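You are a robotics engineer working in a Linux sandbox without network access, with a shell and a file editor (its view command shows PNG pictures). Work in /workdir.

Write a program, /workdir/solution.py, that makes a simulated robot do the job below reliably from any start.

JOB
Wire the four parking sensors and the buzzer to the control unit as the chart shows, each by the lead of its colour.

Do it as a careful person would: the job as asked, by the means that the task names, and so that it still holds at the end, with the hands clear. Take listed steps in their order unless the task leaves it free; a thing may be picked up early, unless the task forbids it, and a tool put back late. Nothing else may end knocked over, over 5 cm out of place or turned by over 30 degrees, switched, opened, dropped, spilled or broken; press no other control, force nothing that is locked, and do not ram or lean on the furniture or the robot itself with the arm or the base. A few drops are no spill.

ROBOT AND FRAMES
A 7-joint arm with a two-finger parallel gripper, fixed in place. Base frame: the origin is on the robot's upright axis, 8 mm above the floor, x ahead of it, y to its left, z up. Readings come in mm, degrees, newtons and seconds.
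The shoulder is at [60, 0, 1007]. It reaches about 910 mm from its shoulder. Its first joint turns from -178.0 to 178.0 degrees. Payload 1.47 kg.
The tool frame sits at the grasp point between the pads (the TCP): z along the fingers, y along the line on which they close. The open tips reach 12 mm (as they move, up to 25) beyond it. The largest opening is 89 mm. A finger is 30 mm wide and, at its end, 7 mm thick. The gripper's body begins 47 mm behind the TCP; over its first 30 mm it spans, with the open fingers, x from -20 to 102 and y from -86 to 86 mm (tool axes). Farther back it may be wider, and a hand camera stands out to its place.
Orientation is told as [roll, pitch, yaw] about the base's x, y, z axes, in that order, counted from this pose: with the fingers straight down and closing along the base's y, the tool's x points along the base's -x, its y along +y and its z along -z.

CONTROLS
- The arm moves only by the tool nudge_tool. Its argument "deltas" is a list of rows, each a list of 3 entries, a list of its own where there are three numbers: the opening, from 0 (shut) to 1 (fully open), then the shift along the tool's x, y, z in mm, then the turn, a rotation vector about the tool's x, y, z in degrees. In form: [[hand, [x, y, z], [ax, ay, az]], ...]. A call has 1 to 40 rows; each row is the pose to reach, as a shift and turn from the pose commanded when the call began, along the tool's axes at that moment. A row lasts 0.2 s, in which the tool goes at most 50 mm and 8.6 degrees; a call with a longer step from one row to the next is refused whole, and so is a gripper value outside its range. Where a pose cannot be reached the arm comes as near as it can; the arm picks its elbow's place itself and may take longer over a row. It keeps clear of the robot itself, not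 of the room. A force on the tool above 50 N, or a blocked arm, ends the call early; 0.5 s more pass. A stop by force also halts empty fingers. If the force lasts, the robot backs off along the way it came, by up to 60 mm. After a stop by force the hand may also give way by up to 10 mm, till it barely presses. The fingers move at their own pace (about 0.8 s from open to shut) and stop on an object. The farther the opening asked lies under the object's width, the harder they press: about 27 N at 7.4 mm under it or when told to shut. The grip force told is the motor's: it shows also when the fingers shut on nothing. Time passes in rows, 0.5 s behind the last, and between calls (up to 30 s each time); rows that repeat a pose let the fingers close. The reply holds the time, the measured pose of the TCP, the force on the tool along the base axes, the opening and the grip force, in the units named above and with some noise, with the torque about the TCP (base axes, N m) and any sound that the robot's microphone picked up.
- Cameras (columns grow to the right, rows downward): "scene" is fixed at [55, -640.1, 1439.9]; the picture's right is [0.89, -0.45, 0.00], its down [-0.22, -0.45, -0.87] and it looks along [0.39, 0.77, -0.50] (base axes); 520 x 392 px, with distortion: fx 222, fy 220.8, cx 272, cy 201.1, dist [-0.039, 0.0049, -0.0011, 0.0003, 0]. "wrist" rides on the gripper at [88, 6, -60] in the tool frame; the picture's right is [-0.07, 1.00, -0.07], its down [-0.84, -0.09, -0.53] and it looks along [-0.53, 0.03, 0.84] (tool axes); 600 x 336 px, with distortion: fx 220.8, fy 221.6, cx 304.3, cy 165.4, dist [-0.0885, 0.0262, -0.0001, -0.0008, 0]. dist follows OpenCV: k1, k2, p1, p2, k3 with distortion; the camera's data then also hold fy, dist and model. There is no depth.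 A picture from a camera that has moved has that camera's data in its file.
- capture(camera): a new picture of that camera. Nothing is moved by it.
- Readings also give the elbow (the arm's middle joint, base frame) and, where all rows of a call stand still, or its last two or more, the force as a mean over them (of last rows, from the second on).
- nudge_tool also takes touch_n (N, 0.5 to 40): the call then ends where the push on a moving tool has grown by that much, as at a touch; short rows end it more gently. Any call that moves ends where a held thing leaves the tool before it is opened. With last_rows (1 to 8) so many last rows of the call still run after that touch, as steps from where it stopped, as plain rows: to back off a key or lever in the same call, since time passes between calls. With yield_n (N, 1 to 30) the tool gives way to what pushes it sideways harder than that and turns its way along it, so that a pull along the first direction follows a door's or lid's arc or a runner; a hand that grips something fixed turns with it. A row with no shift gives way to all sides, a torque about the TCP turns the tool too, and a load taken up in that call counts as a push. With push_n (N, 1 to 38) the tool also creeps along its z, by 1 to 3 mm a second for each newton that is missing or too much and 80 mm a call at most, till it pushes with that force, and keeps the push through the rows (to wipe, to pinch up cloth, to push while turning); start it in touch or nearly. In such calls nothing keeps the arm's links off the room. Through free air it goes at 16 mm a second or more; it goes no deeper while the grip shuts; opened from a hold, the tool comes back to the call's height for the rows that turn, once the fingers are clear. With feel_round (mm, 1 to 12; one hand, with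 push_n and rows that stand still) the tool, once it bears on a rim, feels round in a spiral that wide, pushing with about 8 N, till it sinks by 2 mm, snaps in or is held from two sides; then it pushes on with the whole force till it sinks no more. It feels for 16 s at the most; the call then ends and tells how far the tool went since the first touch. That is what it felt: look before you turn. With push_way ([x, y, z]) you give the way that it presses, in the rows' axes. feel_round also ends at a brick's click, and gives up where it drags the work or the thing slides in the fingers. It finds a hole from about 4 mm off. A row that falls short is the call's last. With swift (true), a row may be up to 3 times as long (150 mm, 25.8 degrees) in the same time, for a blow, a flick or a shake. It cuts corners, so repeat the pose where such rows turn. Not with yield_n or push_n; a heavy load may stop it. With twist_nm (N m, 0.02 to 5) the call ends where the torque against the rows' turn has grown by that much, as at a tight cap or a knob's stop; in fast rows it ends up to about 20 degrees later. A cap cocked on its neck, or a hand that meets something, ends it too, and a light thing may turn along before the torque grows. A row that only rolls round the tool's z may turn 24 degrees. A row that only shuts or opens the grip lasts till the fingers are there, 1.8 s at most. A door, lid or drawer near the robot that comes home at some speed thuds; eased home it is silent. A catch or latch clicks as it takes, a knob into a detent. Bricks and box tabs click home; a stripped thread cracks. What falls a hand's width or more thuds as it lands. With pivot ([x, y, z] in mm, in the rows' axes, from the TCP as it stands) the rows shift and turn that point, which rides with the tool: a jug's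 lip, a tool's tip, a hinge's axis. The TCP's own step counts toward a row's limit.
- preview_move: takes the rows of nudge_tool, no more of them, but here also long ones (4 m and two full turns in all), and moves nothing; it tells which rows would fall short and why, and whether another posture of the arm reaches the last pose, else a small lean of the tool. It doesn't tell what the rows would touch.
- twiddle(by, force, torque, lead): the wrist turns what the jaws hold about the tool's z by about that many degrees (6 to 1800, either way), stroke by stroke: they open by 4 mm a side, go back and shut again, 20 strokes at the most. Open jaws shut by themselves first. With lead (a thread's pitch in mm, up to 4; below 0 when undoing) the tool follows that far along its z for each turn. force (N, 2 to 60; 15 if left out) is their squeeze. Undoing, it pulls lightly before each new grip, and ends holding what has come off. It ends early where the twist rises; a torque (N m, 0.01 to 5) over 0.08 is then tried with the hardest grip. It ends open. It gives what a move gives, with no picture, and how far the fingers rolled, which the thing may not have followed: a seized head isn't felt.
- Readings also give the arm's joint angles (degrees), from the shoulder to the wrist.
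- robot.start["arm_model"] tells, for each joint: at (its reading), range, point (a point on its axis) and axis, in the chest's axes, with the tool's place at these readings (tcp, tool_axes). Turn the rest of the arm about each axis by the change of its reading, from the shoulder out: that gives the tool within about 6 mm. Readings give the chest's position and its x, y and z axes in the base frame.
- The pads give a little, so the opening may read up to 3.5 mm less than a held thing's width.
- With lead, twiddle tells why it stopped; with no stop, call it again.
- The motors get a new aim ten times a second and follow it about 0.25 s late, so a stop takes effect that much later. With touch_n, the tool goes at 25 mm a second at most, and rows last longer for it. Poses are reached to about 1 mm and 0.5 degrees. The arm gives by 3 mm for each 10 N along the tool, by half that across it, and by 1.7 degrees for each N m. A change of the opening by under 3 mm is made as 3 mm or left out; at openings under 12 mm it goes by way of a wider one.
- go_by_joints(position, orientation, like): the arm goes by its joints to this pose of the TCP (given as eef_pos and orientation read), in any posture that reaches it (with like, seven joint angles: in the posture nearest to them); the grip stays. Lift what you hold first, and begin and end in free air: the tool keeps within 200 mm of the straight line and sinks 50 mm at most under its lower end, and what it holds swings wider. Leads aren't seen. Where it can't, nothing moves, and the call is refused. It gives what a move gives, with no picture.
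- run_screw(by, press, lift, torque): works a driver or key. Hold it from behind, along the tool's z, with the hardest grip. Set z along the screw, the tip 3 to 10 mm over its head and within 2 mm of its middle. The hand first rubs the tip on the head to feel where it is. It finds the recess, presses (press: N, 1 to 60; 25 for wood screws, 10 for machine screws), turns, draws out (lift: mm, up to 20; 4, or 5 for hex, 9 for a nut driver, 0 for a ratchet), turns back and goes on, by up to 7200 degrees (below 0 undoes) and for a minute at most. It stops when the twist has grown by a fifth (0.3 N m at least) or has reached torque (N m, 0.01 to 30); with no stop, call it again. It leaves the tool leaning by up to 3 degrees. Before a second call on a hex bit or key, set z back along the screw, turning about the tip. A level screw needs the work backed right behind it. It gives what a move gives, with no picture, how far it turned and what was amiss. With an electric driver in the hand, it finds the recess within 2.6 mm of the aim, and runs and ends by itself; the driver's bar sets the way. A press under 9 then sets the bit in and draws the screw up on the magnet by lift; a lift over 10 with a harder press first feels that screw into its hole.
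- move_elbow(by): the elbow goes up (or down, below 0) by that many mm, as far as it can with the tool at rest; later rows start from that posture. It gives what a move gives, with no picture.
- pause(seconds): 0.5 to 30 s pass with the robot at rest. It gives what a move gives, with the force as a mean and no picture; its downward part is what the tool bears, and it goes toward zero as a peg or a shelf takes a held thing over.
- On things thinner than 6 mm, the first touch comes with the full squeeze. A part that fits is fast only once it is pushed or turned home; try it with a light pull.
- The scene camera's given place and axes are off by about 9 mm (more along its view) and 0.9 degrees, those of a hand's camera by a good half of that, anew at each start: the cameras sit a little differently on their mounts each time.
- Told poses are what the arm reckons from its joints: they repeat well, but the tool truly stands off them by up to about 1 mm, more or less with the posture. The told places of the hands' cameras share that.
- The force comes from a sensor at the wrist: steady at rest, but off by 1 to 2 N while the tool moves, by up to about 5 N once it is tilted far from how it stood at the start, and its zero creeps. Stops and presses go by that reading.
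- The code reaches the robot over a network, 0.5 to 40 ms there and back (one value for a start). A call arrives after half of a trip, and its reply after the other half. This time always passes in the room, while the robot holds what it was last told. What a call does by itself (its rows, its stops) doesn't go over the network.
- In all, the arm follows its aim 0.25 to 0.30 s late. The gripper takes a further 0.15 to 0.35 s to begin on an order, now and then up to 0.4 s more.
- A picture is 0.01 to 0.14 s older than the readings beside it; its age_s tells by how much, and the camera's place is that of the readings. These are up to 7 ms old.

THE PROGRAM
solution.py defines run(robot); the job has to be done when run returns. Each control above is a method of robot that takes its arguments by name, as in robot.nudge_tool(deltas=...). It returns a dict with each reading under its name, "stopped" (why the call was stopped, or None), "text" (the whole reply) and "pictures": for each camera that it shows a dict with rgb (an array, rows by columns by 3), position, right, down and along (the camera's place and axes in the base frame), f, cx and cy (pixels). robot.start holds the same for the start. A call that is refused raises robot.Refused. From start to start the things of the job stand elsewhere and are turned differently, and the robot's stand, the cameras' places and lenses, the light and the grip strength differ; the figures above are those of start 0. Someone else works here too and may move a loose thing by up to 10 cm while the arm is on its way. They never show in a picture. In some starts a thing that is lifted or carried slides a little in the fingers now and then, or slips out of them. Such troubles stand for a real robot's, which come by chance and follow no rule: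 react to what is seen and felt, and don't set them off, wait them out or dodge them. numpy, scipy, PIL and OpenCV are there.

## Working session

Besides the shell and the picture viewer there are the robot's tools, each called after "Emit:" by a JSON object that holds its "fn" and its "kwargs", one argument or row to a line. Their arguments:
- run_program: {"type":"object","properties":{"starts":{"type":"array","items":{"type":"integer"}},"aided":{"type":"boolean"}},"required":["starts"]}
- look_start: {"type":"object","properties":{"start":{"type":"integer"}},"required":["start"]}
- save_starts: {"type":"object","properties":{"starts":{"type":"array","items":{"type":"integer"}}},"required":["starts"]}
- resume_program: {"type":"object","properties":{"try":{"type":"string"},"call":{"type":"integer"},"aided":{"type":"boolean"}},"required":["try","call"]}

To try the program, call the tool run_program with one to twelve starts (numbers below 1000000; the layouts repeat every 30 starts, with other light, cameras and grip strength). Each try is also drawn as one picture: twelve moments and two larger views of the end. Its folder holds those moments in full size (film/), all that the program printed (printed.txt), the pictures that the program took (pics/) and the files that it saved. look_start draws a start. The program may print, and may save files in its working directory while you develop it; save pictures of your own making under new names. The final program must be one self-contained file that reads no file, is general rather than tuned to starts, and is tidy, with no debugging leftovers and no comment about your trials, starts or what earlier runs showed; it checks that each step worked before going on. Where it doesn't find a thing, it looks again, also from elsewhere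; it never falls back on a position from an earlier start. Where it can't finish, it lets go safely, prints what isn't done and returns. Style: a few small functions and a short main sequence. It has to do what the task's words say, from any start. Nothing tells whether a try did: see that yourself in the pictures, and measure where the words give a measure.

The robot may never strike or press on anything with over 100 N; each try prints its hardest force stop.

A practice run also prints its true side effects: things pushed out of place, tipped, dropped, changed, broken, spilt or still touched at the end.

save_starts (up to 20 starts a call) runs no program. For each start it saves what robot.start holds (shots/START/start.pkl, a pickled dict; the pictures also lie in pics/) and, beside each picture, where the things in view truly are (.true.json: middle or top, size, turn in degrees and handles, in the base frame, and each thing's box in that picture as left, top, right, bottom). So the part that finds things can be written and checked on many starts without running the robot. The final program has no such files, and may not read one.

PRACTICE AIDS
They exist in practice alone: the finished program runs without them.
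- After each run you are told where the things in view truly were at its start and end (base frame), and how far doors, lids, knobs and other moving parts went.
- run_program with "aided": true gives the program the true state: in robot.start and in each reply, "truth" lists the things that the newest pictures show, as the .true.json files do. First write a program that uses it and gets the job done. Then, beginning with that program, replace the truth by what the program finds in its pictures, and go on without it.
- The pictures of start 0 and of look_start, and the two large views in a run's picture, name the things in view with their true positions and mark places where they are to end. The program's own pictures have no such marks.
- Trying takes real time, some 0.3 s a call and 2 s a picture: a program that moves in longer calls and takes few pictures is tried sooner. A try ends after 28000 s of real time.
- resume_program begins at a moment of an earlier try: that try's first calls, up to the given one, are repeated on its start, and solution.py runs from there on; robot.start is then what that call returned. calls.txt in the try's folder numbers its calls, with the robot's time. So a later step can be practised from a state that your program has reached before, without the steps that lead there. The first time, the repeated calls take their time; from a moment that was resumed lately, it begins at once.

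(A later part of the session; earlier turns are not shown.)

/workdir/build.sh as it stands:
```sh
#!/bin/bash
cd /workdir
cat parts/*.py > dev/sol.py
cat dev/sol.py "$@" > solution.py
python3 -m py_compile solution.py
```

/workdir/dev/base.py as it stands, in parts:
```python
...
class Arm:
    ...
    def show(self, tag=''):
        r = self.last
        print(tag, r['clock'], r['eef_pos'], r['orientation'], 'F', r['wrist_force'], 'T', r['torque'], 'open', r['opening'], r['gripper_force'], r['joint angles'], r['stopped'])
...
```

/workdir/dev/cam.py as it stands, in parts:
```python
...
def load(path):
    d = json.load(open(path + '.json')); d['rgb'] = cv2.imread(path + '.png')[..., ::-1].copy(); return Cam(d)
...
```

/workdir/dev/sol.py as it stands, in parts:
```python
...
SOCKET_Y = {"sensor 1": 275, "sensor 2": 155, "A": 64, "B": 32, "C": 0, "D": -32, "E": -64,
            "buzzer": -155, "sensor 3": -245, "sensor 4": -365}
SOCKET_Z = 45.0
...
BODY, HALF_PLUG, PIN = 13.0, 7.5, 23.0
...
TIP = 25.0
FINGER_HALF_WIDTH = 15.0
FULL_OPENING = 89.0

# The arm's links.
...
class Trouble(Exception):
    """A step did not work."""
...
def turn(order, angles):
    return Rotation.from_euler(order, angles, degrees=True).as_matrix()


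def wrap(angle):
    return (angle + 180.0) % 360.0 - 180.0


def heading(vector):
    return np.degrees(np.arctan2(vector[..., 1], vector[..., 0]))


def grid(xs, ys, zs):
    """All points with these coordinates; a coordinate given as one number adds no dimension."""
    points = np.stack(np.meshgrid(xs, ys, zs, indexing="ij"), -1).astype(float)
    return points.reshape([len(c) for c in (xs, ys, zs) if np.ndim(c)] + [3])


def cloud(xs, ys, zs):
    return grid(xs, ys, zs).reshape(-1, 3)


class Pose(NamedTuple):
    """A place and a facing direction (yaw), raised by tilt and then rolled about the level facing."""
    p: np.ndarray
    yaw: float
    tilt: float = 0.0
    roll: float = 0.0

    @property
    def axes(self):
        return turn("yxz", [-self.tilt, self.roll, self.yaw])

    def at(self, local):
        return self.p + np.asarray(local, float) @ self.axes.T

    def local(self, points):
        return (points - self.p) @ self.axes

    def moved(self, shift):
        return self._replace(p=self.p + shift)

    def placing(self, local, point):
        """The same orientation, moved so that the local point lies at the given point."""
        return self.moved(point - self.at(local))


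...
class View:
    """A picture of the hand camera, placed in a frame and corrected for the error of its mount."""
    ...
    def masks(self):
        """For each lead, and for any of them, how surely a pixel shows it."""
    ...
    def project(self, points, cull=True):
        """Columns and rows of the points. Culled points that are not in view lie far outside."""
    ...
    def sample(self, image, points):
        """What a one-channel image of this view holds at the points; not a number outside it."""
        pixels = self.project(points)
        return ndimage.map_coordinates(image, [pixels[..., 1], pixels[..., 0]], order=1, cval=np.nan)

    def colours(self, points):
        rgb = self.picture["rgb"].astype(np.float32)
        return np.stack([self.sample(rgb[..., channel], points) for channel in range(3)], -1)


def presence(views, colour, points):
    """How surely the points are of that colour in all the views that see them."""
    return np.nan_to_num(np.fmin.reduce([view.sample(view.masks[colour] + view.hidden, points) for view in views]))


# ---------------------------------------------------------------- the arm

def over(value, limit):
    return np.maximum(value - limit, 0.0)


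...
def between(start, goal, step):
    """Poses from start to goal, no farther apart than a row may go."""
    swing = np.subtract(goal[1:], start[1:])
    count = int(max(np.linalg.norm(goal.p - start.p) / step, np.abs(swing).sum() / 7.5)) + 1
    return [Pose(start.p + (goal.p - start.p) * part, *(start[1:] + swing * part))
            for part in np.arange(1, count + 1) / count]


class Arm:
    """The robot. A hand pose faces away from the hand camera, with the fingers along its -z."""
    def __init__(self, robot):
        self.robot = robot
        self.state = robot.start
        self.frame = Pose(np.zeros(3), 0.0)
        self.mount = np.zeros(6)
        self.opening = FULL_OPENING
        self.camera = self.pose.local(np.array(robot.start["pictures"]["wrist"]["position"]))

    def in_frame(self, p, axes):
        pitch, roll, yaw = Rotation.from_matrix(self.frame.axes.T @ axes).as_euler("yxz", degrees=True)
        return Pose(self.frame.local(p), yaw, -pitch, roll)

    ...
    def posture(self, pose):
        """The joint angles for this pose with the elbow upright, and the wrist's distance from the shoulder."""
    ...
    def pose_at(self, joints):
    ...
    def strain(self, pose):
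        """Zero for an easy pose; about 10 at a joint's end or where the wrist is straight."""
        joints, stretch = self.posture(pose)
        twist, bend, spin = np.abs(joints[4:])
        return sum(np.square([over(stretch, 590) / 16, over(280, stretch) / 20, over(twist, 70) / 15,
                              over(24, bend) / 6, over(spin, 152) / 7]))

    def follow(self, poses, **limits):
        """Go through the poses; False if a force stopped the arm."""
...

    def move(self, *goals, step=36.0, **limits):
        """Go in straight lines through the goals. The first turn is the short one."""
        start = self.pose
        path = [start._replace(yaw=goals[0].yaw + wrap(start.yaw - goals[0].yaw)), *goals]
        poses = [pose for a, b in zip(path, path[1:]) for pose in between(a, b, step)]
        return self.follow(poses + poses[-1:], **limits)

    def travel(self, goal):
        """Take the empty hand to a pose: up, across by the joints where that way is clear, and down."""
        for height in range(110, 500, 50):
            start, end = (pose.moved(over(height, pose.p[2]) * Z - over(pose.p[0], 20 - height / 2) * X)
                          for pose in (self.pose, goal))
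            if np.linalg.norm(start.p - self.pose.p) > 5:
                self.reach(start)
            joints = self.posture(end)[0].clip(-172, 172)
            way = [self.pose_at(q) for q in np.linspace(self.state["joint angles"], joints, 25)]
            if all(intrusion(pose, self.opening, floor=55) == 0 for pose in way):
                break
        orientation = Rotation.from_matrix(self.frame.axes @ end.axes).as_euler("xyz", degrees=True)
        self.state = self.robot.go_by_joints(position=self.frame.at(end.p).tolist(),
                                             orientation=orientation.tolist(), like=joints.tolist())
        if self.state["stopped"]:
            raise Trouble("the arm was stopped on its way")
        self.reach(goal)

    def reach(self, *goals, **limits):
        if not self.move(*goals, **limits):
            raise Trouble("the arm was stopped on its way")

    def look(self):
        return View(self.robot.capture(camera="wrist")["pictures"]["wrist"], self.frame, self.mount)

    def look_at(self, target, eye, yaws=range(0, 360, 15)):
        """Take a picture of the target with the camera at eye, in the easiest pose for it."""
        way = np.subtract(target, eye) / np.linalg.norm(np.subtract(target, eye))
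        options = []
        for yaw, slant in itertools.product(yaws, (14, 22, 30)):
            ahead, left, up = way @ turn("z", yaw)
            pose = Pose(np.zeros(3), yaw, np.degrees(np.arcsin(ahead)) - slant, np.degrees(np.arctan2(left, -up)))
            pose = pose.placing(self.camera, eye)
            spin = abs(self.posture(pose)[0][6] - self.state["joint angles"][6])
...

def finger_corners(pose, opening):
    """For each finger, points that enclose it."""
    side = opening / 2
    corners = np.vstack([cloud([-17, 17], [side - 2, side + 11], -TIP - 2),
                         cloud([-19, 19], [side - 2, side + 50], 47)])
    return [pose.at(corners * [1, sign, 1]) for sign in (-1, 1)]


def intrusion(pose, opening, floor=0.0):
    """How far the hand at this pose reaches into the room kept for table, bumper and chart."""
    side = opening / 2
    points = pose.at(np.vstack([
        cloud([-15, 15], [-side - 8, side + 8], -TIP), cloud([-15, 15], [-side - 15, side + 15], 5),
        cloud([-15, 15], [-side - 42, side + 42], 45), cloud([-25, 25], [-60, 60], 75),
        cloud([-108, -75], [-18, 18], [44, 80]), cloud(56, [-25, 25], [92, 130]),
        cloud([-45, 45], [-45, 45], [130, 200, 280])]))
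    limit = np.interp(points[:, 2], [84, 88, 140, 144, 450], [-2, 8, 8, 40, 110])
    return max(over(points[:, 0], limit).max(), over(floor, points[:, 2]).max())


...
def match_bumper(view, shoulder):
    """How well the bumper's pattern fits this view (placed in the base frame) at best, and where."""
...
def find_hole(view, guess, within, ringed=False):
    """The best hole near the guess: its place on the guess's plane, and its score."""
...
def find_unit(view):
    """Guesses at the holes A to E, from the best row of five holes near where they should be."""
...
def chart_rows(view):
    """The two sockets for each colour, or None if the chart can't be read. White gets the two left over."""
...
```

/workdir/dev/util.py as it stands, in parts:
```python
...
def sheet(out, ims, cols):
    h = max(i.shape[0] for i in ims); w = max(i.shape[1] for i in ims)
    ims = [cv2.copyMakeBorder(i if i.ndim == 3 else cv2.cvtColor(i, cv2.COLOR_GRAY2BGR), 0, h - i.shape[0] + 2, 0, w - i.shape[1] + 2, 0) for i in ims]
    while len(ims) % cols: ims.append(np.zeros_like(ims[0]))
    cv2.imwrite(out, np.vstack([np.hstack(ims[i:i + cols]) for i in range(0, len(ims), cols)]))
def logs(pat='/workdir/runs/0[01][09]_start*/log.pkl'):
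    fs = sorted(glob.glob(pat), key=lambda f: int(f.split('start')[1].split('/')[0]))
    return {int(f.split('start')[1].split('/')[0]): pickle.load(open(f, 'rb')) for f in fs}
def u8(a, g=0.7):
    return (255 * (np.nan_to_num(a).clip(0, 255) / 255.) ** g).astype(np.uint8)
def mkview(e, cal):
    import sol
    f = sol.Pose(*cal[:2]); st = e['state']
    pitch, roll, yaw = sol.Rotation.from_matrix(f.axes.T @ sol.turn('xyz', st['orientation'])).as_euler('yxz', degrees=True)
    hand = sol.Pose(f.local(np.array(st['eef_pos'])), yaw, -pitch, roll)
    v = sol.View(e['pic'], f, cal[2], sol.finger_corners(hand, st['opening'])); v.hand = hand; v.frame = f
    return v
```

View /workdir/v/a.png

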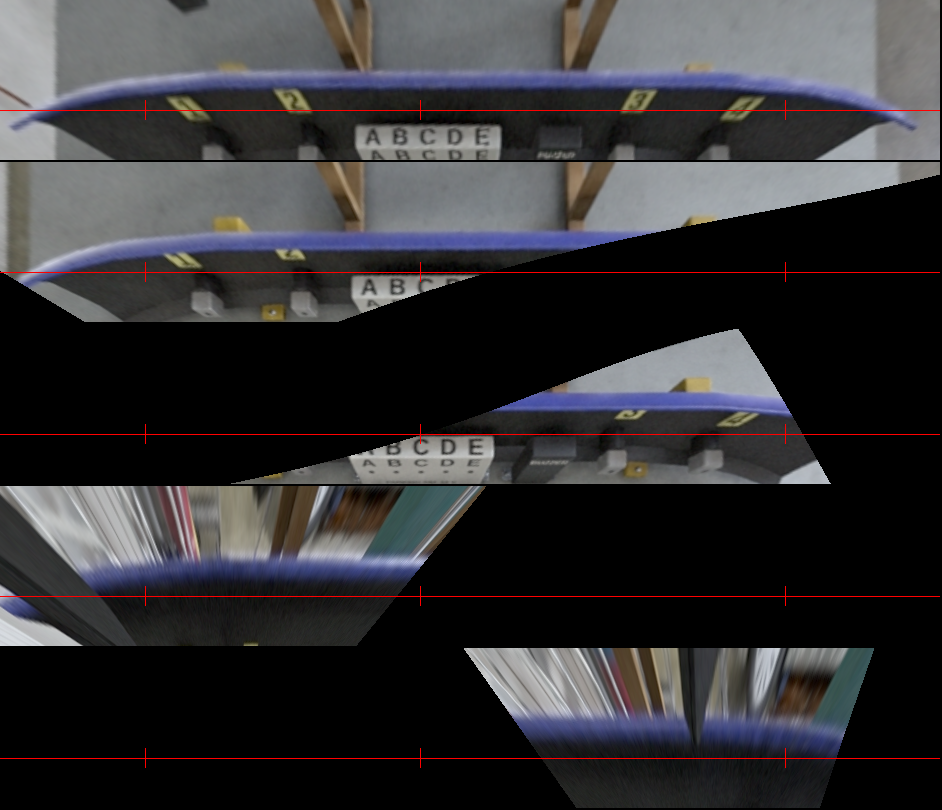

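```bash
cd /workdir && python3 - <<'EOF'
p='/workdir/parts/20_arm.py'; s=open(p).read()
s=s.replace("swing = np.subtract(goal[1:], start[1:])","swing = wrap(np.subtract(goal[1:], start[1:]))")
a=s.index("    def move(self"); b=s.index("def finger_corners")
s=s[:a]+'''    def move(self, *goals, step=36.0, **limits):
        """Go in straight lines through the goals; False if a force stopped the arm."""
        poses = [pose for a, b in itertools.pairwise([self.pose, *goals]) for pose in between(a, b, step)]
        return self.follow(poses + poses[-1:], **limits)

    def reach(self, *goals, **limits):
        if not self.move(*goals, **limits):
            raise Trouble(self.state["stopped"])

    def shift(self, way, **limits):
        return self.move(self.pose.moved(way), **limits)

    def settle(self, goal):
        for _ in range(3):
            if np.linalg.norm(self.pose.p - goal.p) > 0.6:
                self.reach(goal, touch_n=6)

    def grip(self, opening):
        """Drive the fingers to this opening; gives the opening they came to."""
        self.opening = opening
        self.follow([self.pose] * 2)
        return self.state["opening"]

    def travel(self, goal):
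        """Take the empty hand to a pose: up, across by the joints where that way is clear, and down."""
        for height in range(110, 500, 50):
            start, end = (pose.moved(over(height, pose.p[2]) * Z - over(pose.p[0], 20 - height / 2) * X)
                          for pose in (self.pose, goal))
            if np.linalg.norm(start.p - self.pose.p) > 5:
                self.reach(start)
            joints = self.posture(end)[0].clip(-172, 172)
            way = [self.pose_at(q) for q in np.linspace(self.state["joint angles"], joints, 25)]
            if all(intrusion(pose, self.opening, floor=55) == 0 for pose in way):
                break
        orientation = Rotation.from_matrix(self.frame.axes @ end.axes).as_euler("xyz", degrees=True)
        try:
            self.state = self.robot.go_by_joints(position=self.frame.at(end.p).tolist(),
                                                 orientation=orientation.tolist(), like=joints.tolist())
        except self.robot.Refused:
            self.move(*way)
        if self.state["stopped"]:
            raise Trouble(self.state["stopped"])
        if np.linalg.norm(end.p - goal.p) > 1:
            self.reach(goal)

    def look(self):
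        self.robot.pause(seconds=0.5)
        picture = self.robot.capture(camera="wrist")["pictures"]["wrist"]
        return View(picture, self.frame, self.mount, finger_corners(self.pose, self.state["opening"]))

    def look_at(self, target, eye, yaws=range(0, 360, 15)):
        """Take a picture of the target with the camera at eye, in the easiest pose for it."""
        way = np.subtract(target, eye) / np.linalg.norm(np.subtract(target, eye))
        options = []
        for yaw, slant in itertools.product(yaws, (14, 22, 30)):
            ahead, left, up = way @ turn("z", yaw)
            pose = Pose(np.zeros(3), yaw, np.degrees(np.arcsin(ahead)) - slant, np.degrees(np.arctan2(left, -up)))
            pose = pose.placing(self.camera, eye)
            spin = abs(self.posture(pose)[0][6] - self.state["joint angles"][6])
            options.append((self.strain(pose) + intrusion(pose, self.opening, floor=70) + spin / 150
                            + abs(slant - 22) / 16 + np.hypot(pose.roll, pose.tilt) / 40, pose))
        self.travel(cheapest(options)[1])
        return self.look()


'''+s[b:]
s=s.replace("[-2, 8, 8, 40, 110])","[-2, 8, 8, 40, 110])\n    limit -= 0.4 * over(abs(points[:, 1] + 45), 375)")
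open(p,'w').write(s)

p='/workdir/parts/00_head.py'; s=open(p).read()
s=s.replace("class Pose(NamedTuple)",'''def cheapest(options):
    """The (cost, choice) of least cost."""
    return min(options, key=lambda option: option[0], default=(np.inf, None))


class Pose(NamedTuple)''')
open(p,'w').write(s)

p='/workdir/parts/10_view.py'; s=open(p).read()
a=s.index("def presence")
s=s[:a]+'''def presence(views, colour, points):
    """How surely the points have that colour in all views that see them. Most of the views must."""
    seen = np.array([view.sample(view.masks[colour] + view.hidden, points) for view in views])
    return np.where(np.isfinite(seen).mean(axis=0) >= 0.5, np.fmin.reduce(seen), 0)


'''
open(p,'w').write(s)

p='/workdir/parts/35_holes.py'; s=open(p).read()
s+='''
def socket_place(name):
    return np.array([0.0, SOCKET_Y[name], SOCKET_Z])


def calibrate(arm, sightings):
    """Fit the bumper's frame and the camera's mount to the holes seen; gives the mean error in pixels."""
    def placed(values):
        return Pose(arm.frame.p + values[:3], arm.frame.yaw + values[3]), values[4:]

    def errors(values):
        pixels = [View(picture, *placed(values)).project(place) - pixel for picture, place, pixel in sightings]
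        return np.r_[np.ravel(pixels), values[4:] / [10, 10, 12, 1.2, 1.2, 1.2]]

    fit = least_squares(errors, np.r_[np.full(4, 0.5), arm.mount], loss="soft_l1", f_scale=0.8)
    arm.frame, arm.mount = placed(fit.x)
    return np.abs(fit.fun[:-6]).mean()


def spot_bumper(arm):
    """Look round for the bumper and take its rough frame."""
    arm.frame, best = BASE, (0.0, None)
    ahead, side = heading(arm.pose.p - arm.shoulder), np.sign(arm.state["joint angles"][6])
    for swing, enough in ((0, 0.75), (-50, 0.75), (50, 0.6), (-100, 0.6), (100, 0.6)):
        bearing = ahead + swing * np.sign(ahead)
        arm.travel(Pose(Pose(arm.shoulder, bearing).at([370, 0, 95]), bearing + 22 * side, 8))
        best = max(best, match_bumper(arm.look(), arm.shoulder), key=lambda fit: fit[0])
        if best[0] > enough:
            break
    if best[0] < 0.5:
        raise Trouble("the bumper is not in sight")
    shoulder, arm.frame = arm.shoulder, best[1]
    front = arm.look_at([0, -45, SOCKET_Z], [-250, -45, 420], range(-30, 31, 10))
    arm.frame = match_bumper(View(front.picture, BASE, arm.mount), shoulder)[1]


def measure_bumper(arm):
    """Sight the sockets from several sides. That fixes the bumper's frame and the camera's mount."""
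    sightings = []
    for y, eye, facing in ((0, [-175, 0, 200], 0), (0, [-140, 110, 170], -60), (0, [-150, -30, 220], 180),
                           (0, [-140, -110, 170], 60), (-285, [-160, -270, 170], 0), (195, [-160, 180, 170], 0)):
        view = arm.look_at([0, y, SOCKET_Z], eye, range(facing - 30, facing + 31, 10))
        near = {name: socket_place(name) for name in SOCKET_Y if abs(SOCKET_Y[name] - eye[1]) < 120}
        holes = {name: find_hole(view, guess, 6, name == "buzzer")
                 for name, guess in (near if y else find_unit(view)).items()}
        sightings += [(view.picture, socket_place(name), view.project(place))
                      for name, (place, score) in holes.items() if score > 0.75]
        if len(sightings) < 5 or calibrate(arm, sightings) > 1.0:
            raise Trouble("the sockets can't be made out")


'''
open(p,'w').write(s)
p='/workdir/parts/10_view.py'; s=open(p).read()
s=s.replace("EASEL =","BASE = Pose(np.zeros(3), 0.0)\nTABLE = grid(range(-340, 10), range(-450, 380), 0)\nEASEL =")
open(p,'w').write(s)
p='/workdir/parts/20_arm.py'; s=open(p).read()
s=s.replace("self.frame = Pose(np.zeros(3), 0.0)","self.frame = BASE")
open(p,'w').write(s)
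EOF
cat > parts/50_plugs.py <<'EOF'
# ---------------------------------------------------------------- finding plugs

def look_down(arm, y):
    return arm.look_at([-140, y, 0], [-140, y, 440], (170, 180, 190))


def look_closely(arm, spot):
    """Three pictures of a spot on the table from round about."""
    above = np.array([min(spot[0], -70), spot[1], 215])
    return [arm.look_at(spot, above + [x, y, 0]) for x, y in ((25, 75), (-85, 0), (25, -75))]


def thick_spot(view, colour, plugged):
    """How much the lead's thickest loose part looks like a plug, and its place. Those by the bumper go first."""
    thickness = cv2.GaussianBlur(presence([view], colour, TABLE + 10 * Z), (0, 0), 6).clip(0, 0.7)
    for name in plugged:
        plug = socket_place(name) - BODY * X
        behind = plug + (plug - view.p) * (SOCKET_Z - 10) / (view.p[2] - SOCKET_Z)
        thickness[np.linalg.norm(TABLE - behind, axis=-1) < 27] = 0
    best = np.unravel_index((thickness + TABLE[..., 0] / 4000).argmax(), thickness.shape)
    return thickness[best], TABLE[best]


def plug_pattern(yaw):
    """Weights for the maps at the heights of the body's top and of the boot; a plug adds up to 1."""
    x, y, _ = np.moveaxis(grid(range(-30, 31), range(-30, 31), 0) @ turn("z", yaw), -1, 0)
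    beyond = np.maximum(abs(x) - BODY, abs(y) - HALF_PLUG)
    body, boot = beyond < -0.5, (abs(x + BODY + 7) < 7) & (abs(y) < 2.2)
    rim = (abs(beyond - 2.5) < 1.7) & ((x > 0) | (abs(y) > 5))
    return 0.7 * body / body.sum() - 0.45 * rim / rim.sum(), 0.3 * boot / boot.sum()


def find_plugs(views, colour, spot):
    """Up to two plugs of this colour that lie on the table near the spot."""
    area = spot + grid(range(-70, 71), range(-70, 71), 0)
    maps = [presence(views, colour, area + height * Z) for height in (14.5, 8.5)]
    thick = (cv2.GaussianBlur(maps[0], (0, 0), 4) > 0.45) & (np.abs(area - spot).max(axis=-1) < 42)
    thick &= area[..., 0] < -12
    windows = np.lib.stride_tricks.sliding_window_view(np.dstack(maps), (61, 61), (0, 1))[thick[30:-30, 30:-30]]
    yaws = np.arange(-180, 180, 5)
    scores = np.tensordot(windows, np.float32([plug_pattern(yaw) for yaw in yaws]), [[1, 2, 3]] * 2)
    plugs = []
    while len(plugs) < 2 and scores.max(initial=0) > 0.55:
        place, yaw = np.unravel_index(scores.argmax(), scores.shape)
        plugs.append(Pose(area[thick][place] + HALF_PLUG * Z, yaws[yaw]))
        scores[(np.abs(plugs[-1].local(area[thick])[:, :2]) < [BODY + 7, 13]).all(axis=1)] = 0
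    return plugs


def plug_edges():
    """Pairs of points just inside and outside a plug's outline, as it is seen from behind and above."""
    sides = cloud(range(-11, 12, 4), [-HALF_PLUG, HALF_PLUG], HALF_PLUG - 1)
    front = cloud(BODY, [-5.5, -4.5, -3.5, 3.5, 4.5, 5.5], HALF_PLUG)
    back = cloud(-BODY, [-6, -5.5, 5.5, 6], -HALF_PLUG)
    outward = 1.2 * np.vstack([np.sign(sides) * Y, 0.8 * np.sign(np.vstack([front, back])) * (X + Z)])
    return np.vstack([sides, front, back]) + np.array([-outward, outward])


def fit_plug(view, colour, guesses, shifts):
    """Of the guesses, each shifted along its own axes, the one whose outline shows best, and how well."""
    fits = []
    for guess in guesses:
        inside, outside = view.sample(view.masks[colour], guess.at(plug_edges()[:, None] + shifts[:, None]))
        contrast = np.nan_to_num(inside - outside).mean(axis=1)
        fits.append((contrast.max(), guess._replace(p=guess.at(shifts[contrast.argmax()]))))
    return max(fits, key=lambda fit: fit[0])


EOF
cat > parts/60_plan.py <<'EOF'
# ---------------------------------------------------------------- planning

def holding(grip, plug):
    """The hand's pose for this pose of the plug. The grip is the plug's pose in the hand."""
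    return plug._replace(tilt=plug.tilt - grip.tilt).placing(grip.p, plug.p)


def grip_for(tilt, gap):
    """The grip on a lying plug with the fingertips just behind its face and this far over the table."""
    front, rear = Pose(np.zeros(3), 0.0, tilt).at([[15, 0, -TIP], [-15, 0, -TIP]])
    middle = np.array([front[0] + 3.5 - BODY, 0, rear[2] - gap + HALF_PLUG])
    return Pose(Pose(np.zeros(3), 0.0, tilt).local(middle), 0.0, -tilt)


def clutter(views, hand, width, opening):
    """How much of the leads lies where the fingers come down beside a thing of this width."""
    across = np.arange(width / 2 + 3.5, opening / 2 + 8.1, 1.5)
    points = np.vstack([cloud(range(-16, 17, 2), np.r_[across, -across], np.array([1, 4, 8, 12]) - TIP),
                        cloud(range(-16, 17, 2), np.r_[across + 4, -across - 4], [-5, 5, 15])])
    return over(presence(views, "any", hand.at(points)), 0.4).sum()


def way_cost(arm, way):
    """What it costs to take a held thing along these hand poses."""
    spins = [arm.posture(pose)[0][6] for pose in way]
    return (max(arm.strain(pose) + intrusion(pose, 2 * HALF_PLUG) for pose in way)
            + 100 * (np.abs(np.diff(spins)) > 180).any())


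def plan_carry(arm, plug, grip, socket):
    """The cost and the plug's poses from the table to the socket. The wrist may have to turn the long way."""
    options, goal, short = [], socket_place(socket), wrap(-plug.yaw)
    for swing, roll in itertools.product((short, short - np.copysign(360, short)), range(-20, 21, 10)):
        lane = -135 if abs(swing) > 100 else -80
        start, end = [min(plug.p[0], lane), plug.p[1], CARRY_HEIGHT], [lane, goal[1], CARRY_HEIGHT]
        count = int(abs(swing) / 20) + 3
        way = [plug.moved((CARRY_HEIGHT - plug.p[2]) * Z)]
        way += [Pose(row[:3], row[3], 0.0, row[4])
                for row in np.linspace([*start, plug.yaw, 0], [*end, plug.yaw + swing, roll], count)]
        way += [Pose(goal - gap * X, 0.0, 0.0, roll) for gap in (PIN + 35, BODY)]
        cost = way_cost(arm, [holding(grip, pose) for pose in way])
        options.append((cost + abs(swing) / 60 + (roll / 15) ** 2, way[:-1]))
    return cheapest(options)


def plan_grasp(arm, views, plugs, socket):
    """The best (plug, grip, opening), or None if the hand has no room at any of the plugs."""
    options = []
    for plug, tilt in itertools.product(plugs, (6, 12, 18, 24)):
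        carry = plan_carry(arm, plug, grip_for(tilt, 1.5), socket)[0]
        for gap, opening in itertools.product((1.5, 4.0), (27, 21)):
            grip = grip_for(tilt, gap)
            hand = holding(grip, plug)
            hindrance = clutter(views, hand, 2 * HALF_PLUG, opening) + 2 * intrusion(hand, opening)
            if hindrance < 2 and arm.strain(hand) < 9 and gap + tilt / 2 < 14:
                cost = 3 * hindrance + arm.strain(hand) + carry + abs(tilt - 13) / 8 + gap / 2 - opening / 12
                options.append((cost, (plug, grip, opening)))
    cost, grasp = cheapest(options)
    return grasp if cost < 50 else None


def plan_pinch(arm, views, colour, spot):
    """A hand pose that takes the lead by a free piece of its cord near the spot, or None."""
    def cord(points):
        return np.max([presence(views, colour, points + height * Z) for height in (2.5, 6)], axis=0)

    area = spot + grid(range(-160, 161), range(-160, 161), 0)
    ridge = cv2.GaussianBlur(cord(area), (0, 0), 1.5)
    places = area[(ridge > 0.35) & (ridge > 0.9 * ndimage.maximum_filter(ridge, 5))]
    options = []
    for place in arm.dice.permutation(places)[:150]:
        yaws = np.arange(0, 180, 10)
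        along = cord(np.array([Pose(place, yaw).at(cloud(range(-14, 15, 4), 0, 0)) for yaw in yaws])).mean(axis=1)
        for yaw, lean in itertools.product(yaws[along.argmax()] + np.array([0, 180]), (0, 15)):
            hand = Pose(place, yaw, 0.0, -lean * np.sin(np.radians(yaw)))
            hand = hand.placing([0, 0, -TIP], place + (1 + lean / 5) * Z)
            hindrance = clutter(views, hand, 4, PINCH) + 2 * intrusion(hand, PINCH)
            if along.max() > 0.45 and hindrance < 2:
                options.append((3 * hindrance + arm.strain(hand) + lean / 5
                                + np.linalg.norm(place - spot) / 15, hand))
    return cheapest(options)[1]


def plan_lay_down(arm, overview, offset, tilt):
    """A way for the hand that brings the plug, which is at this offset from it, over free table."""
    crowd = cv2.GaussianBlur(presence([overview], "any", TABLE + 5 * Z), (0, 0), 20)
    here, options = arm.pose, []
    start = here.moved(over(CARRY_HEIGHT + 10, here.p[2]) * Z)
    cells = np.s_[80:201:20, 170:671:25]
    for (place, busy), swing in itertools.product(zip(TABLE[cells].reshape(-1, 3), crowd[cells].ravel()),
                                                  (-60, -30, 0, 30, 60)):
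        end = Pose(place, here.yaw + swing, tilt).placing(offset, place)
        end = end.moved((start.p[2] - end.p[2]) * Z)
        options.append((40 * busy + abs(np.linalg.norm(end.p - start.p) - 80) / 50 + abs(swing) / 60, end))
    options.sort(key=lambda option: option[0])
    return start, cheapest([(cost + way_cost(arm, between(start, end, 60)) + 2 * arm.strain(end), end)
                            for cost, end in options[:60]])[1]


EOF
cat > parts/70_act.py <<'EOF'
# ---------------------------------------------------------------- handling

def take(arm, hand, opening, widths):
    """Lower the open fingers to the pose, shut them and check that they hold a thing within the widths."""
    arm.grip(opening)
    arm.settle(hand.moved(18 * Z))
    arm.move(hand, step=5, touch_n=4)
    if arm.pose.p[2] > hand.p[2] + 3:
        raise Trouble("the fingers came down on something")
    if not widths[0] < arm.grip(0) < widths[1]:
        arm.grip(opening)
        raise Trouble("the fingers did not get it")


def pick_up(arm, views, colour, grasp, socket):
    """Look at the plug once more from close behind, and take it. Gives the plug's pose and the grip."""
    plug, grip, _ = grasp
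    arm.travel(holding(grip, plug).moved(55 * Z))
    view = arm.look()
    contrast, plug = fit_plug(view, colour, [plug._replace(yaw=plug.yaw + more) for more in range(-12, 13, 2)],
                              cloud(np.arange(-4, 4.1, 0.5), np.arange(-3, 3.1, 0.5), 0))
    note("hover", contrast, grasp[0].local(plug.p), plug.yaw - grasp[0].yaw)
    grasp = plan_grasp(arm, [*views, view], [plug], socket)
    if contrast < 0.25 or grasp is None:
        raise Trouble("the plug does not lie as it seemed")
    _, grip, opening = grasp
    note("grasp", plug, grip, opening)
    take(arm, holding(grip, plug), opening, (12, 16.5))
    return plug, grip._replace(p=arm.pose.local(plug.p) * [1, 0, 1])


def lay_down(arm, overview, offset, tilt, opening):
    """Put what the hand holds on a free part of the table."""
    start, end = plan_lay_down(arm, overview, offset, tilt)
    note("lay", end)
    arm.reach(start, end, touch_n=10)
    arm.shift((TIP + 2 + tilt / 5 - end.p[2]) * Z, step=5, touch_n=4)
    let_go(arm, opening)


def let_go(arm, opening):
    arm.grip(opening)
    arm.shift(over(105, arm.pose.p[2]) * arm.pose._replace(tilt=0).axes[:, 2], touch_n=10)
    arm.grip(RESTING)


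def pull_clear(arm, overview, views, colour, spot):
    """Draw a plug that can't be taken where it lies onto free table by its cord."""
    hand = plan_pinch(arm, views, colour, spot)
    note("pinch", hand)
    if hand is None:
        raise Trouble("there is no room to take the lead")
    arm.travel(hand.moved(55 * Z))
    take(arm, hand, PINCH, (0.8, 12))
    offset = hand.local(spot) * [1, 1, 0]
    lay_down(arm, overview, offset * min(1, 50 / (np.linalg.norm(offset) + 1)), 0.0, PINCH)


def line_up(arm, colour, grip, socket):
    """With the plug before the socket: how it sits in the fingers, and where the hole is."""
    view, hand = arm.look(), arm.pose
    plug = Pose(hand.at(grip.p), hand.yaw, hand.tilt + grip.tilt, hand.roll)
    contrast, seen = fit_plug(view, colour, [plug._replace(tilt=plug.tilt + more) for more in range(-24, 25, 2)],
                              cloud(0, np.arange(-2, 2.1, 0.25), np.arange(-9, 9.1, 0.25)))
    hole, score = find_hole(view, socket_place(socket), 4, socket == "buzzer")
    note("in hand", contrast, plug.local(seen.p), seen.tilt - plug.tilt, "hole", score, hole - socket_place(socket))
    return grip, hole if score > 0.7 else socket_place(socket)


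def push_home(arm, grip, hole):
    """Push step by step, giving way sideways. True if the plug snapped in and holds a light pull."""
    rest, snapped = arm.force, False
    for _ in range(16):
        arm.shift(3 * X + 0.25 * (arm.force - rest) * [0, 1, 1])
        snapped |= "snap" in arm.state.get("heard", "")
        push, depth = (rest - arm.force)[0], arm.pose.at(grip.at(PIN * X))[0] - hole[0]
        note("push", arm.force - rest, arm.pose.at(grip.at(PIN * X)) - hole, snapped)
        if push > (22 if snapped else 34 if depth > 1.5 else 12):
            break
    for _ in range(3):
        arm.shift((arm.force - rest - 4 * X * snapped) * [0.4, 0.25, 0.25])
        note("ease", arm.force - rest, arm.pose.at(grip.at(PIN * X)) - hole)
    holds = snapped and (arm.force - rest)[0] > 1.5
    arm.shift(0.35 * (arm.force - rest))
    return holds


def plug_in(arm, colour, grip, socket):
    """Push the held plug into the socket, feeling round the hole where it misses."""
    grip, hole = line_up(arm, colour, grip, socket)
    roll = arm.pose.roll
    for y, z in ((0, 0), (0, 2.5), (0, -2.5), (2.5, 0), (-2.5, 0), (0, 5), (0, -5)):
        arm.settle(holding(grip, Pose(hole + [-PIN - 4, y, z], 0.0, 0.0, roll)))
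        if push_home(arm, grip, hole):
            return True
        arm.shift(-(arm.pose.at(grip.at(PIN * X))[0] - hole[0] + 5) * X)
    return False


def connect(arm, overview, colour, spot, socket):
    """One go at bringing the plug at the spot into the socket. True if it is in."""
    views = look_closely(arm, spot)
    plugs = find_plugs(views, colour, spot)
    grasp = plan_grasp(arm, views, plugs, socket)
    note("CONNECT", colour, socket, spot, plugs)
    if grasp is None:
        pull_clear(arm, overview, views, colour, spot)
        return False
    plug, grip = pick_up(arm, views, colour, grasp, socket)
    cost, way = plan_carry(arm, plug, grip, socket)
    note("carry", cost, way[-2].yaw - way[0].yaw, way[-1].roll)
    arm.reach(*(holding(grip, pose) for pose in way), touch_n=10)
    if not plug_in(arm, colour, grip, socket):
        arm.shift(-50 * X)
        lay_down(arm, overview, grip.p, -grip.tilt, 27)
        return False
    let_go(arm, 22)
    return True


EOF
cat > parts/80_main.py <<'EOF'
# ---------------------------------------------------------------- the job

def wire(arm, chart, plugged):
    goes = dict.fromkeys(chart, 0)
    for _ in range(24):
        wanted = {colour: [name for name in ends if name not in plugged] for colour, ends in chart.items()}
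        if not any(wanted.values()):
            return
        try:
            overview = look_down(arm, -30)
            spots = {colour: thick_spot(overview, colour, plugged & set(chart[colour]))
                     for colour in chart if wanted[colour]}
            colour = max(spots, key=lambda c: spots[c][0] + spots[c][1][0] / 500 - over(goes[c], 2))
            goes[colour] += 1
            if connect(arm, overview, colour, spots[colour][1], wanted[colour][0]):
                plugged.add(wanted[colour][0])
                goes[colour] = 0
        except Trouble as trouble:
            note("TROUBLE", trouble)
            let_go(arm, max(arm.state["opening"] + 6, PINCH))


def run(robot):
    arm, plugged = Arm(robot), set()
    arm.grip(RESTING)
    spot_bumper(arm)
    measure_bumper(arm)
    chart = chart_rows(arm.look_at([150, -30, 260], [-170, 0, 400], range(-40, 41, 10)))
    wire(arm, chart, plugged)
    look_down(arm, -30)
    print("missing", set(SOCKET_Y) - plugged)
EOF
python3 - <<'EOF'
p='/workdir/parts/00_head.py'; s=open(p).read()
s=s.replace("FINGER_HALF_WIDTH = 15.0\nFULL_OPENING = 89.0\n","FULL_OPENING, RESTING, PINCH = 89.0, 40.0, 13.0\nCARRY_HEIGHT = 70.0\n")
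open(p,'w').write(s)
p='/workdir/parts/20_arm.py'; s=open(p).read()
s=s.replace("        self.opening = FULL_OPENING\n","        self.opening = FULL_OPENING\n        self.dice = np.random.default_rng(0)\n")
open(p,'w').write(s)
EOF
cat > dev/h_log.py <<'EOF'

import pickle, traceback, time
_out = open('log.txt', 'w'); _log = []; _arm = None; _t0 = time.time(); _n = {}
def _f(a):
    if isinstance(a, Pose): return '<%s %s>' % (_f(a.p), _f(np.array(a[1:], float)))
    if isinstance(a, np.ndarray): return '[' + ' '.join('%.1f' % x for x in a.ravel()) + ']'
    if isinstance(a, (float, np.floating)): return '%.2f' % a
    if isinstance(a, (list, tuple)): return '(' + ' '.join(map(_f, a)) + ')'
    return str(a)
def note(*a):
    _n[a[0]] = _n.get(a[0], 0) + 1
    print('%4.0f #%d c%d' % (_arm.state['clock'], len(_log) - 1, _calls[0]), *map(_f, a), file=_out, flush=True)
    if _log: _log[-1]['notes'].append([tuple(x) if isinstance(x, Pose) else x if isinstance(x, (str, float, int, np.ndarray, np.floating)) else _f(x) for x in a])
_calls = [0]
class _Spy:
    def __init__(s, r): s.r = r; s.start = r.start; s.Refused = r.Refused; s.truth = None; s.f = open('moves.txt', 'w')
    def __getattr__(s, k):
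        def call(**kw):
            _calls[0] += 1
            r = getattr(s.r, k)(**kw)
            if k == 'capture': s.truth = r.get('truth')
            elif 'eef_pos' in r:
                print('c%d' % _calls[0], k[:5], len(kw.get('deltas', [])), '%.0f' % r['clock'], _f(_arm.in_frame(np.array(r['eef_pos']), turn('xyz', r['orientation']))), _f(np.array(r['wrist_force']) @ _arm.frame.axes), r['opening'], np.round(r['joint angles']).astype(int), r.get('heard', ''), (r['stopped'] or '')[:70], 'SHORT' * ('out of reach' in r['text']), file=s.f, flush=True)
                if r.get('heard') not in (None, 'snap'): note('HEARD', r['heard'])
            return r
        return call
_init, _look, _run = Arm.__init__, Arm.look, run
def _init2(s, robot):
    global _arm
    _arm = s; _init(s, robot)
def _look2(s):
    v = _look(s)
    _log.append(dict(pic=v.picture, truth=s.robot.truth, cal=(s.frame.p, s.frame.yaw, s.mount), state={k: x for k, x in s.state.items() if k not in ('truth', 'pictures')}, notes=[], call=_calls[0]))
    return v
Arm.__init__, Arm.look = _init2, _look2
def run(robot):
    try: _run(_Spy(robot))
    except Exception: print(traceback.format_exc()[-900:])
    pickle.dump(_log, open('log.pkl', 'wb'))
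    print({k: v for k, v in _n.items() if k.isupper() or k in ('pinch', 'lay')}, round(time.time() - _t0), 's', round(time.process_time()), 'cpu')
EOF
./build.sh dev/h_log.py; wc -l dev/sol.py
```

```text
852 dev/sol.py
```

Emit:
{"fn": "run_program", "kwargs": {
  "starts": [2],
  "aided": true
}}

```text
start 2: the program ran to its end; ended at 192 s after 122 calls; force stops 0; side effects: none; picture: runs/011_start2/film.png
truly, at the start (base frame, mm): red lead middle [225.0, 604.0, 754.0]; red plug middle [294.0, 462.0, 757.0], turned 22.0 degrees; red plug middle [331.0, 481.0, 757.0], turned 79.0 degrees; yellow lead middle [274.0, 637.0, 752.0]; yellow plug middle [370.0, 510.0, 757.0], turned 49.0 degrees; yellow plug middle [400.0, 539.0, 757.0], turned 35.0 degrees; green lead middle [553.0, 259.0, 752.0]; green plug middle [459.0, 381.0, 757.0], turned -86.0 degrees; green plug middle [505.0, 418.0, 757.0], turned 119.0 degrees; blue lead middle [465.0, 230.0, 752.0]; blue plug middle [343.0, 324.0, 757.0], turned -74.0 degrees; blue plug middle [379.0, 368.0, 757.0], turned 25.0 degrees; white lead middle [199.0, 578.0, 753.0]; white plug middle [217.0, 424.0, 757.0], turned -154.0 degrees; white plug middle [261.0, 426.0, 757.0], turned -165.0 degrees
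truly, at the end (base frame, mm): red lead middle [225.0, 604.0, 754.0]; red plug middle [294.0, 462.0, 757.0], turned 22.0 degrees; red plug middle [331.0, 481.0, 757.0], turned 79.0 degrees; yellow lead middle [274.0, 637.0, 752.0]; yellow plug middle [370.0, 510.0, 757.0], turned 49.0 degrees; yellow plug middle [400.0, 539.0, 757.0], turned 35.0 degrees; green lead middle [482.0, 287.0, 756.0]; green plug middle [333.0, 401.0, 759.0], turned -41.0 degrees; green plug middle [501.0, 444.0, 757.0], turned 29.0 degrees; blue lead middle [465.0, 230.0, 752.0]; blue plug middle [343.0, 324.0, 757.0], turned -80.0 degrees; blue plug middle [379.0, 368.0, 757.0], turned 51.0 degrees; white lead middle [199.0, 578.0, 753.0]; white plug middle [217.0, 424.0, 757.0], turned -154.0 degrees; white plug middle [261.0, 426.0, 757.0], turned -165.0 degrees
Traceback (most recent call last):
  File "solution.py", line 889, in run
    try: _run(_Spy(robot))
         ~~~~^^^^^^^^^^^^^
  File "solution.py", line 850, in run
    wire(arm, chart, plugged)
    ~~~~^^^^^^^^^^^^^^^^^^^^^
  File "solution.py", line 836, in wire
    if connect(arm, overview, colour, spots[colour][1], wanted[colour][0]):
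       ~~~~~~~^^^^^^^^^^^^^^^^^^^^^^^^^^^^^^^^^^^^^^^^^^^^^^^^^^^^^^^^^^^^
  File "solution.py", line 804, in connect
    plugs = find_plugs(views, colour, spot)
  File "solution.py", line 580, in find_plugs
    scores[(np.abs(plugs[-1].local(area[thick])[:, :2]) < [BODY + 7, 13]).all(axis=1)] = 0
    ~~~~~~^^^^^^^^^^^^^^^^^^^^^^^^^^^^^^^^^^^^^^^^^^^^^^^^^^^^^^^^^^^^^^^^^^^^^^^^^^^^
IndexError: boolean index did not match indexed array along axis 0; size of axis is 407 but size of corresponding boolean axis is 433

{'CONNECT': 3, 'pinch': 3, 'lay': 1, 'TROUBLE': 2} 168 s 11 cpu
```

```bash
cd /workdir && cat runs/011_start2/log.txt; sed -n 30,60p runs/011_start2/moves.txt | cut -c1-190; cat > dev/show.py <<'EOF'
import sys; from util import *
# usage: show.py run_dir cols scale idx...
d=glob.glob('/workdir/runs/'+sys.argv[1])[0]; L=pickle.load(open(d+'/log.pkl','rb')); ims=[]; sc=float(sys.argv[3])
for k in map(int,sys.argv[4:]):
    im=cv2.resize(u8(L[k]['pic']['rgb'][...,::-1].astype(float),.8),None,fx=sc,fy=sc,interpolation=cv2.INTER_AREA if sc<1 else cv2.INTER_CUBIC); cv2.putText(im,str(k),(4,14),0,.5,(0,255,255)); ims.append(im)
sheet('/workdir/v/a.png',ims,int(sys.argv[2]))
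EOF
cd dev; python3 show.py 011_start2 3 0.7 9 10 11 12 13 14
```

```text
  69 #12 c47 CONNECT green sensor 3 [-20.0 -105.0 0.0] (<[-25.0 -105.0 7.5] [70.0 0.0 0.0]>)
  69 #12 c47 pinch <[-85.0 -143.0 26.0] [90.0 0.0 0.0]>
  85 #12 c54 lay <[-164.7 -47.7 80.0] [119.6 0.0 0.0]>
 116 #16 c73 CONNECT green sensor 3 [-8.0 -86.0 0.0] (<[-13.0 -83.0 7.5] [75.0 0.0 0.0]>)
 116 #16 c73 pinch <[-41.7 -160.9 28.2] [70.0 0.0 -14.1]>
 133 #16 c81 TROUBLE the fingers came down on something
 153 #20 c98 CONNECT green sensor 3 [-8.0 -86.0 0.0] (<[-13.0 -83.0 7.5] [75.0 0.0 0.0]>)
 153 #20 c98 pinch <[-41.7 -162.9 28.2] [70.0 0.0 -14.1]>
 171 #20 c106 TROUBLE the fingers came down on something
c42 pause 0 66 <[-83.9 -169.3 163.3] [-60.1 1.4 28.4]> [0.0 -0.1 0.7] 40.0 [  32    7    3  127   34   25 -152]   
c44 go_by 0 68 <[-47.5 -205.0 110.0] [-105.1 -42.3 1.2]> [0.0 -0.1 1.5] 40.0 [  19   32    1   98   49   63 -122]   
c45 nudge 2 69 <[-48.4 -205.9 108.8] [-105.1 -42.3 1.3]> [-0.2 -0.1 1.6] 40.0 [  19   32    1   98   49   63 -123]   
c46 pause 0 70 <[-48.4 -205.8 109.0] [-105.1 -42.3 1.3]> [-0.1 -0.2 1.6] 40.0 [  19   32    1   98   49   63 -123]   
c48 nudge 3 72 <[-60.3 -205.5 161.0] [-104.7 -41.8 1.4]> [-0.4 -0.3 1.6] 40.0 [  19   26    0   99   46   67 -119]   
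c49 go_by 0 77 <[-84.5 -142.9 159.6] [90.0 -0.1 0.2]> [-0.1 -0.4 0.1] 40.0 [ 41  18  -2 103   0  59  91]   
c50 nudge 4 79 <[-85.4 -142.6 81.0] [90.0 -0.1 0.0]> [0.1 -0.3 0.2] 40.0 [ 41  24  -2 108   1  47  90]   
c51 nudge 2 80 <[-85.2 -142.4 81.2] [90.1 0.1 -0.2]> [0.0 -0.1 0.3] 13.2 [ 41  24  -1 109   1  47  90]   
c52 nudge 3 82 <[-85.3 -143.1 43.8] [90.1 0.1 -0.2]> [0.1 -0.1 0.3] 13.2 [ 41  28  -1 110   1  42  90]   
c53 nudge 5 84 <[-84.7 -143.2 26.4] [89.6 -0.3 0.2]> [0.1 -0.2 0.3] 13.2 [ 41  30  -2 109   1  40  91]   
c54 nudge 2 85 <[-84.7 -143.2 26.4] [89.6 -0.3 0.2]> [0.1 -0.3 0.6] 3.1 [ 41  30  -2 109   1  40  91]   
c55 nudge 8 93 <[-164.9 -48.3 80.0] [119.4 -0.1 -0.0]> [0.0 -0.1 0.2] 3.1 [ 45  13   6 125  -2  42  75]   
c56 nudge 12 96 <[-163.7 -48.0 39.8] [119.4 -0.1 -0.0]> [-0.0 -0.4 0.4] 3.1 [ 45  18   6 126  -3  36  76]  stopped in row 11: the force on the tool changed by as much as was ask 
c57 nudge 2 97 <[-165.1 -48.0 40.5] [119.9 -0.1 0.0]> [-0.1 -0.4 2.1] 12.9 [ 45  18   6 126  -4  36  75]   
c58 nudge 3 101 <[-164.9 -48.0 104.1] [119.9 -0.1 0.0]> [0.2 -0.3 0.2] 12.9 [ 45  11   7 124  -2  45  74]   
c59 nudge 2 102 <[-164.9 -48.0 104.1] [119.9 -0.1 0.0]> [0.2 -0.3 0.2] 40.0 [ 45  11   7 124  -2  45  74]   
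c60 nudge 2 103 <[-164.9 -48.2 109.9] [119.9 -0.1 0.1]> [0.1 -0.2 0.1] 40.0 [ 45  10   7 124  -2  46  74]   
c61 go_by 0 105 <[-199.5 -20.4 349.1] [170.1 -22.0 0.0]> [0.3 -0.8 0.4] 40.0 [ 58 -20   2 122 -12  59  36]   
c62 pause 0 106 <[-199.0 -20.5 348.9] [170.0 -21.9 -0.1]> [0.4 -0.7 0.2] 40.0 [ 58 -20   2 122 -12  59  36]   
c64 go_by 0 109 <[-35.0 -97.4 149.6] [-90.0 -3.0 9.8]> [0.1 -0.3 0.2] 40.0 [ 42  22   2 103   2  45 -87]   
c65 nudge 2 110 <[-32.9 -97.1 150.2] [-90.0 -3.0 9.9]> [-0.0 -0.4 0.3] 40.0 [ 42  22   2 102   2  46 -87]   
c66 pause 0 111 <[-32.9 -97.1 150.2] [-90.1 -3.0 9.9]> [-0.0 -0.2 0.3] 40.0 [ 42  22   2 102   2  46 -87]   
c68 go_by 0 113 <[-70.1 -141.3 174.1] [-45.0 9.6 25.8]> [-0.2 -0.1 0.5] 40.0 [  35    7    3  125   26   25 -155]   
c69 pause 0 114 <[-69.9 -141.2 174.2] [-45.0 9.6 25.8]> [-0.1 -0.0 0.5] 40.0 [  35    7    3  125   26   25 -155]   
c71 go_by 0 116 <[-42.4 -186.1 109.8] [-105.0 -42.7 4.2]> [0.2 -0.3 1.5] 40.0 [  22   31    0  101   52   60 -126]   
c72 pause 0 116 <[-42.5 -186.1 109.8] [-104.9 -42.7 4.3]> [0.0 0.0 1.3] 40.0 [  22   31    0  101   52   60 -126]   
c74 nudge 3 119 <[-60.2 -186.7 160.4] [-105.0 -42.7 4.3]> [-0.1 -0.1 1.5] 40.0 [  22   23   -1  104   50   63 -122]   
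c75 go_by 0 124 <[-60.0 -161.1 160.0] [69.7 -0.0 -14.1]> [0.2 -0.1 0.3] 40.0 [ 40  15  -1 113  -7  40 116]   
c76 nudge 4 126 <[-42.0 -160.8 83.2] [70.4 -0.1 -13.9]> [-0.0 -0.2 0.0] 40.0 [ 40  25  -2 112  -8  31 116]   
c77 nudge 2 127 <[-42.0 -160.8 83.3] [70.4 -0.1 -13.9]> [0.0 -0.3 0.2] 12.9 [ 40  25  -2 112  -8  31 116]   
c78 nudge 3 129 <[-41.0 -160.7 46.4] [70.0 0.1 -14.2]> [-0.1 -0.0 0.3] 12.9 [ 41  29  -2 112  -9  25 118]   
```

View /workdir/v/a.png

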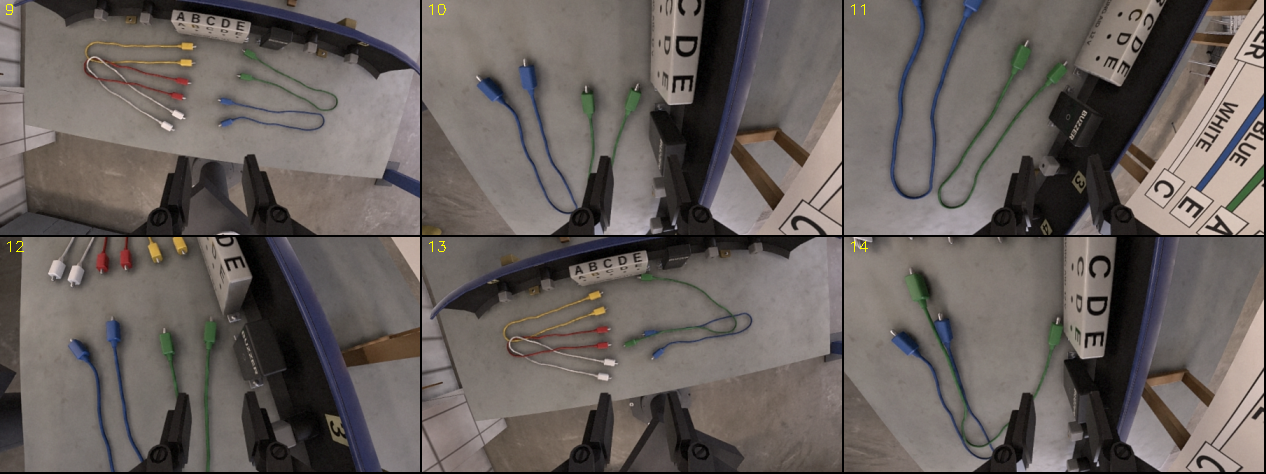

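```bash
cd /workdir && grep -E '^c(79|80|104|105|106) ' runs/011_start2/moves.txt | cut -c1-150; cat > dev/t16.py <<'EOF'
from util import *
from sol import *
L=pickle.load(open('/workdir/runs/011_start2/log.pkl','rb')); ims=[]
A=logs(); cal=pickle.load(open('cal.pkl','rb'))
for v in (mkview(L[13],L[13]['cal']), mkview([e for e in A[8] if e['tag']=='scan'][1],cal[8])):
  for x in (-15,):
    im=u8(v.colours(v.hand.at(grid(x,np.arange(-100,100,.2),np.arange(60,-35,-.2)))).swapaxes(0,1)[...,::-1],.5).copy()
    for y in range(-100,100,10): im[:,(y+100)*5]=(0,160,255) if y%50 else (0,0,255)
    for z in range(-30,60,10): im[(60-z)*5]=(0,160,255) if z else (0,0,255)
    ims.append(im)
sheet('/workdir/v/a.png',ims,1)
EOF
cd dev; python3 t16.py; cd ..; ls runs/011_start2/film | head -20
```

```text
c79 nudge 2 130 <[-42.0 -161.6 46.4] [70.0 0.1 -14.2]> [0.2 -0.3 0.0] 12.9 [ 41  29  -2 113  -9  25 118]   
c80 nudge 2 131 <[-42.0 -160.1 46.6] [70.0 0.1 -14.2]> [0.0 -0.4 0.1] 12.9 [ 41  29  -2 113  -9  25 118]   
c104 nudge 2 168 <[-40.9 -162.4 46.0] [69.6 0.0 -14.1]> [0.1 -0.3 0.4] 12.9 [ 40  29  -2 112  -9  26 118]   
c105 nudge 2 169 <[-41.9 -163.7 46.7] [70.1 -0.0 -14.1]> [0.3 0.0 0.2] 12.9 [ 40  29  -2 112  -9  26 118]   
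c106 nudge 5 171 <[-42.6 -162.8 31.8] [70.0 0.1 -14.6]> [0.2 -0.1 0.5] 12.9 [ 40  31  -2 113 -10  23 118]  stopped in row 5: the force on the tool cha
00_0s.png
01_17s.png
02_36s.png
03_48s.png
04_59s.png
05_79s.png
06_93s.png
07_115s.png
08_131s.png
09_146s.png
10_177s.png
11_192s.png
```

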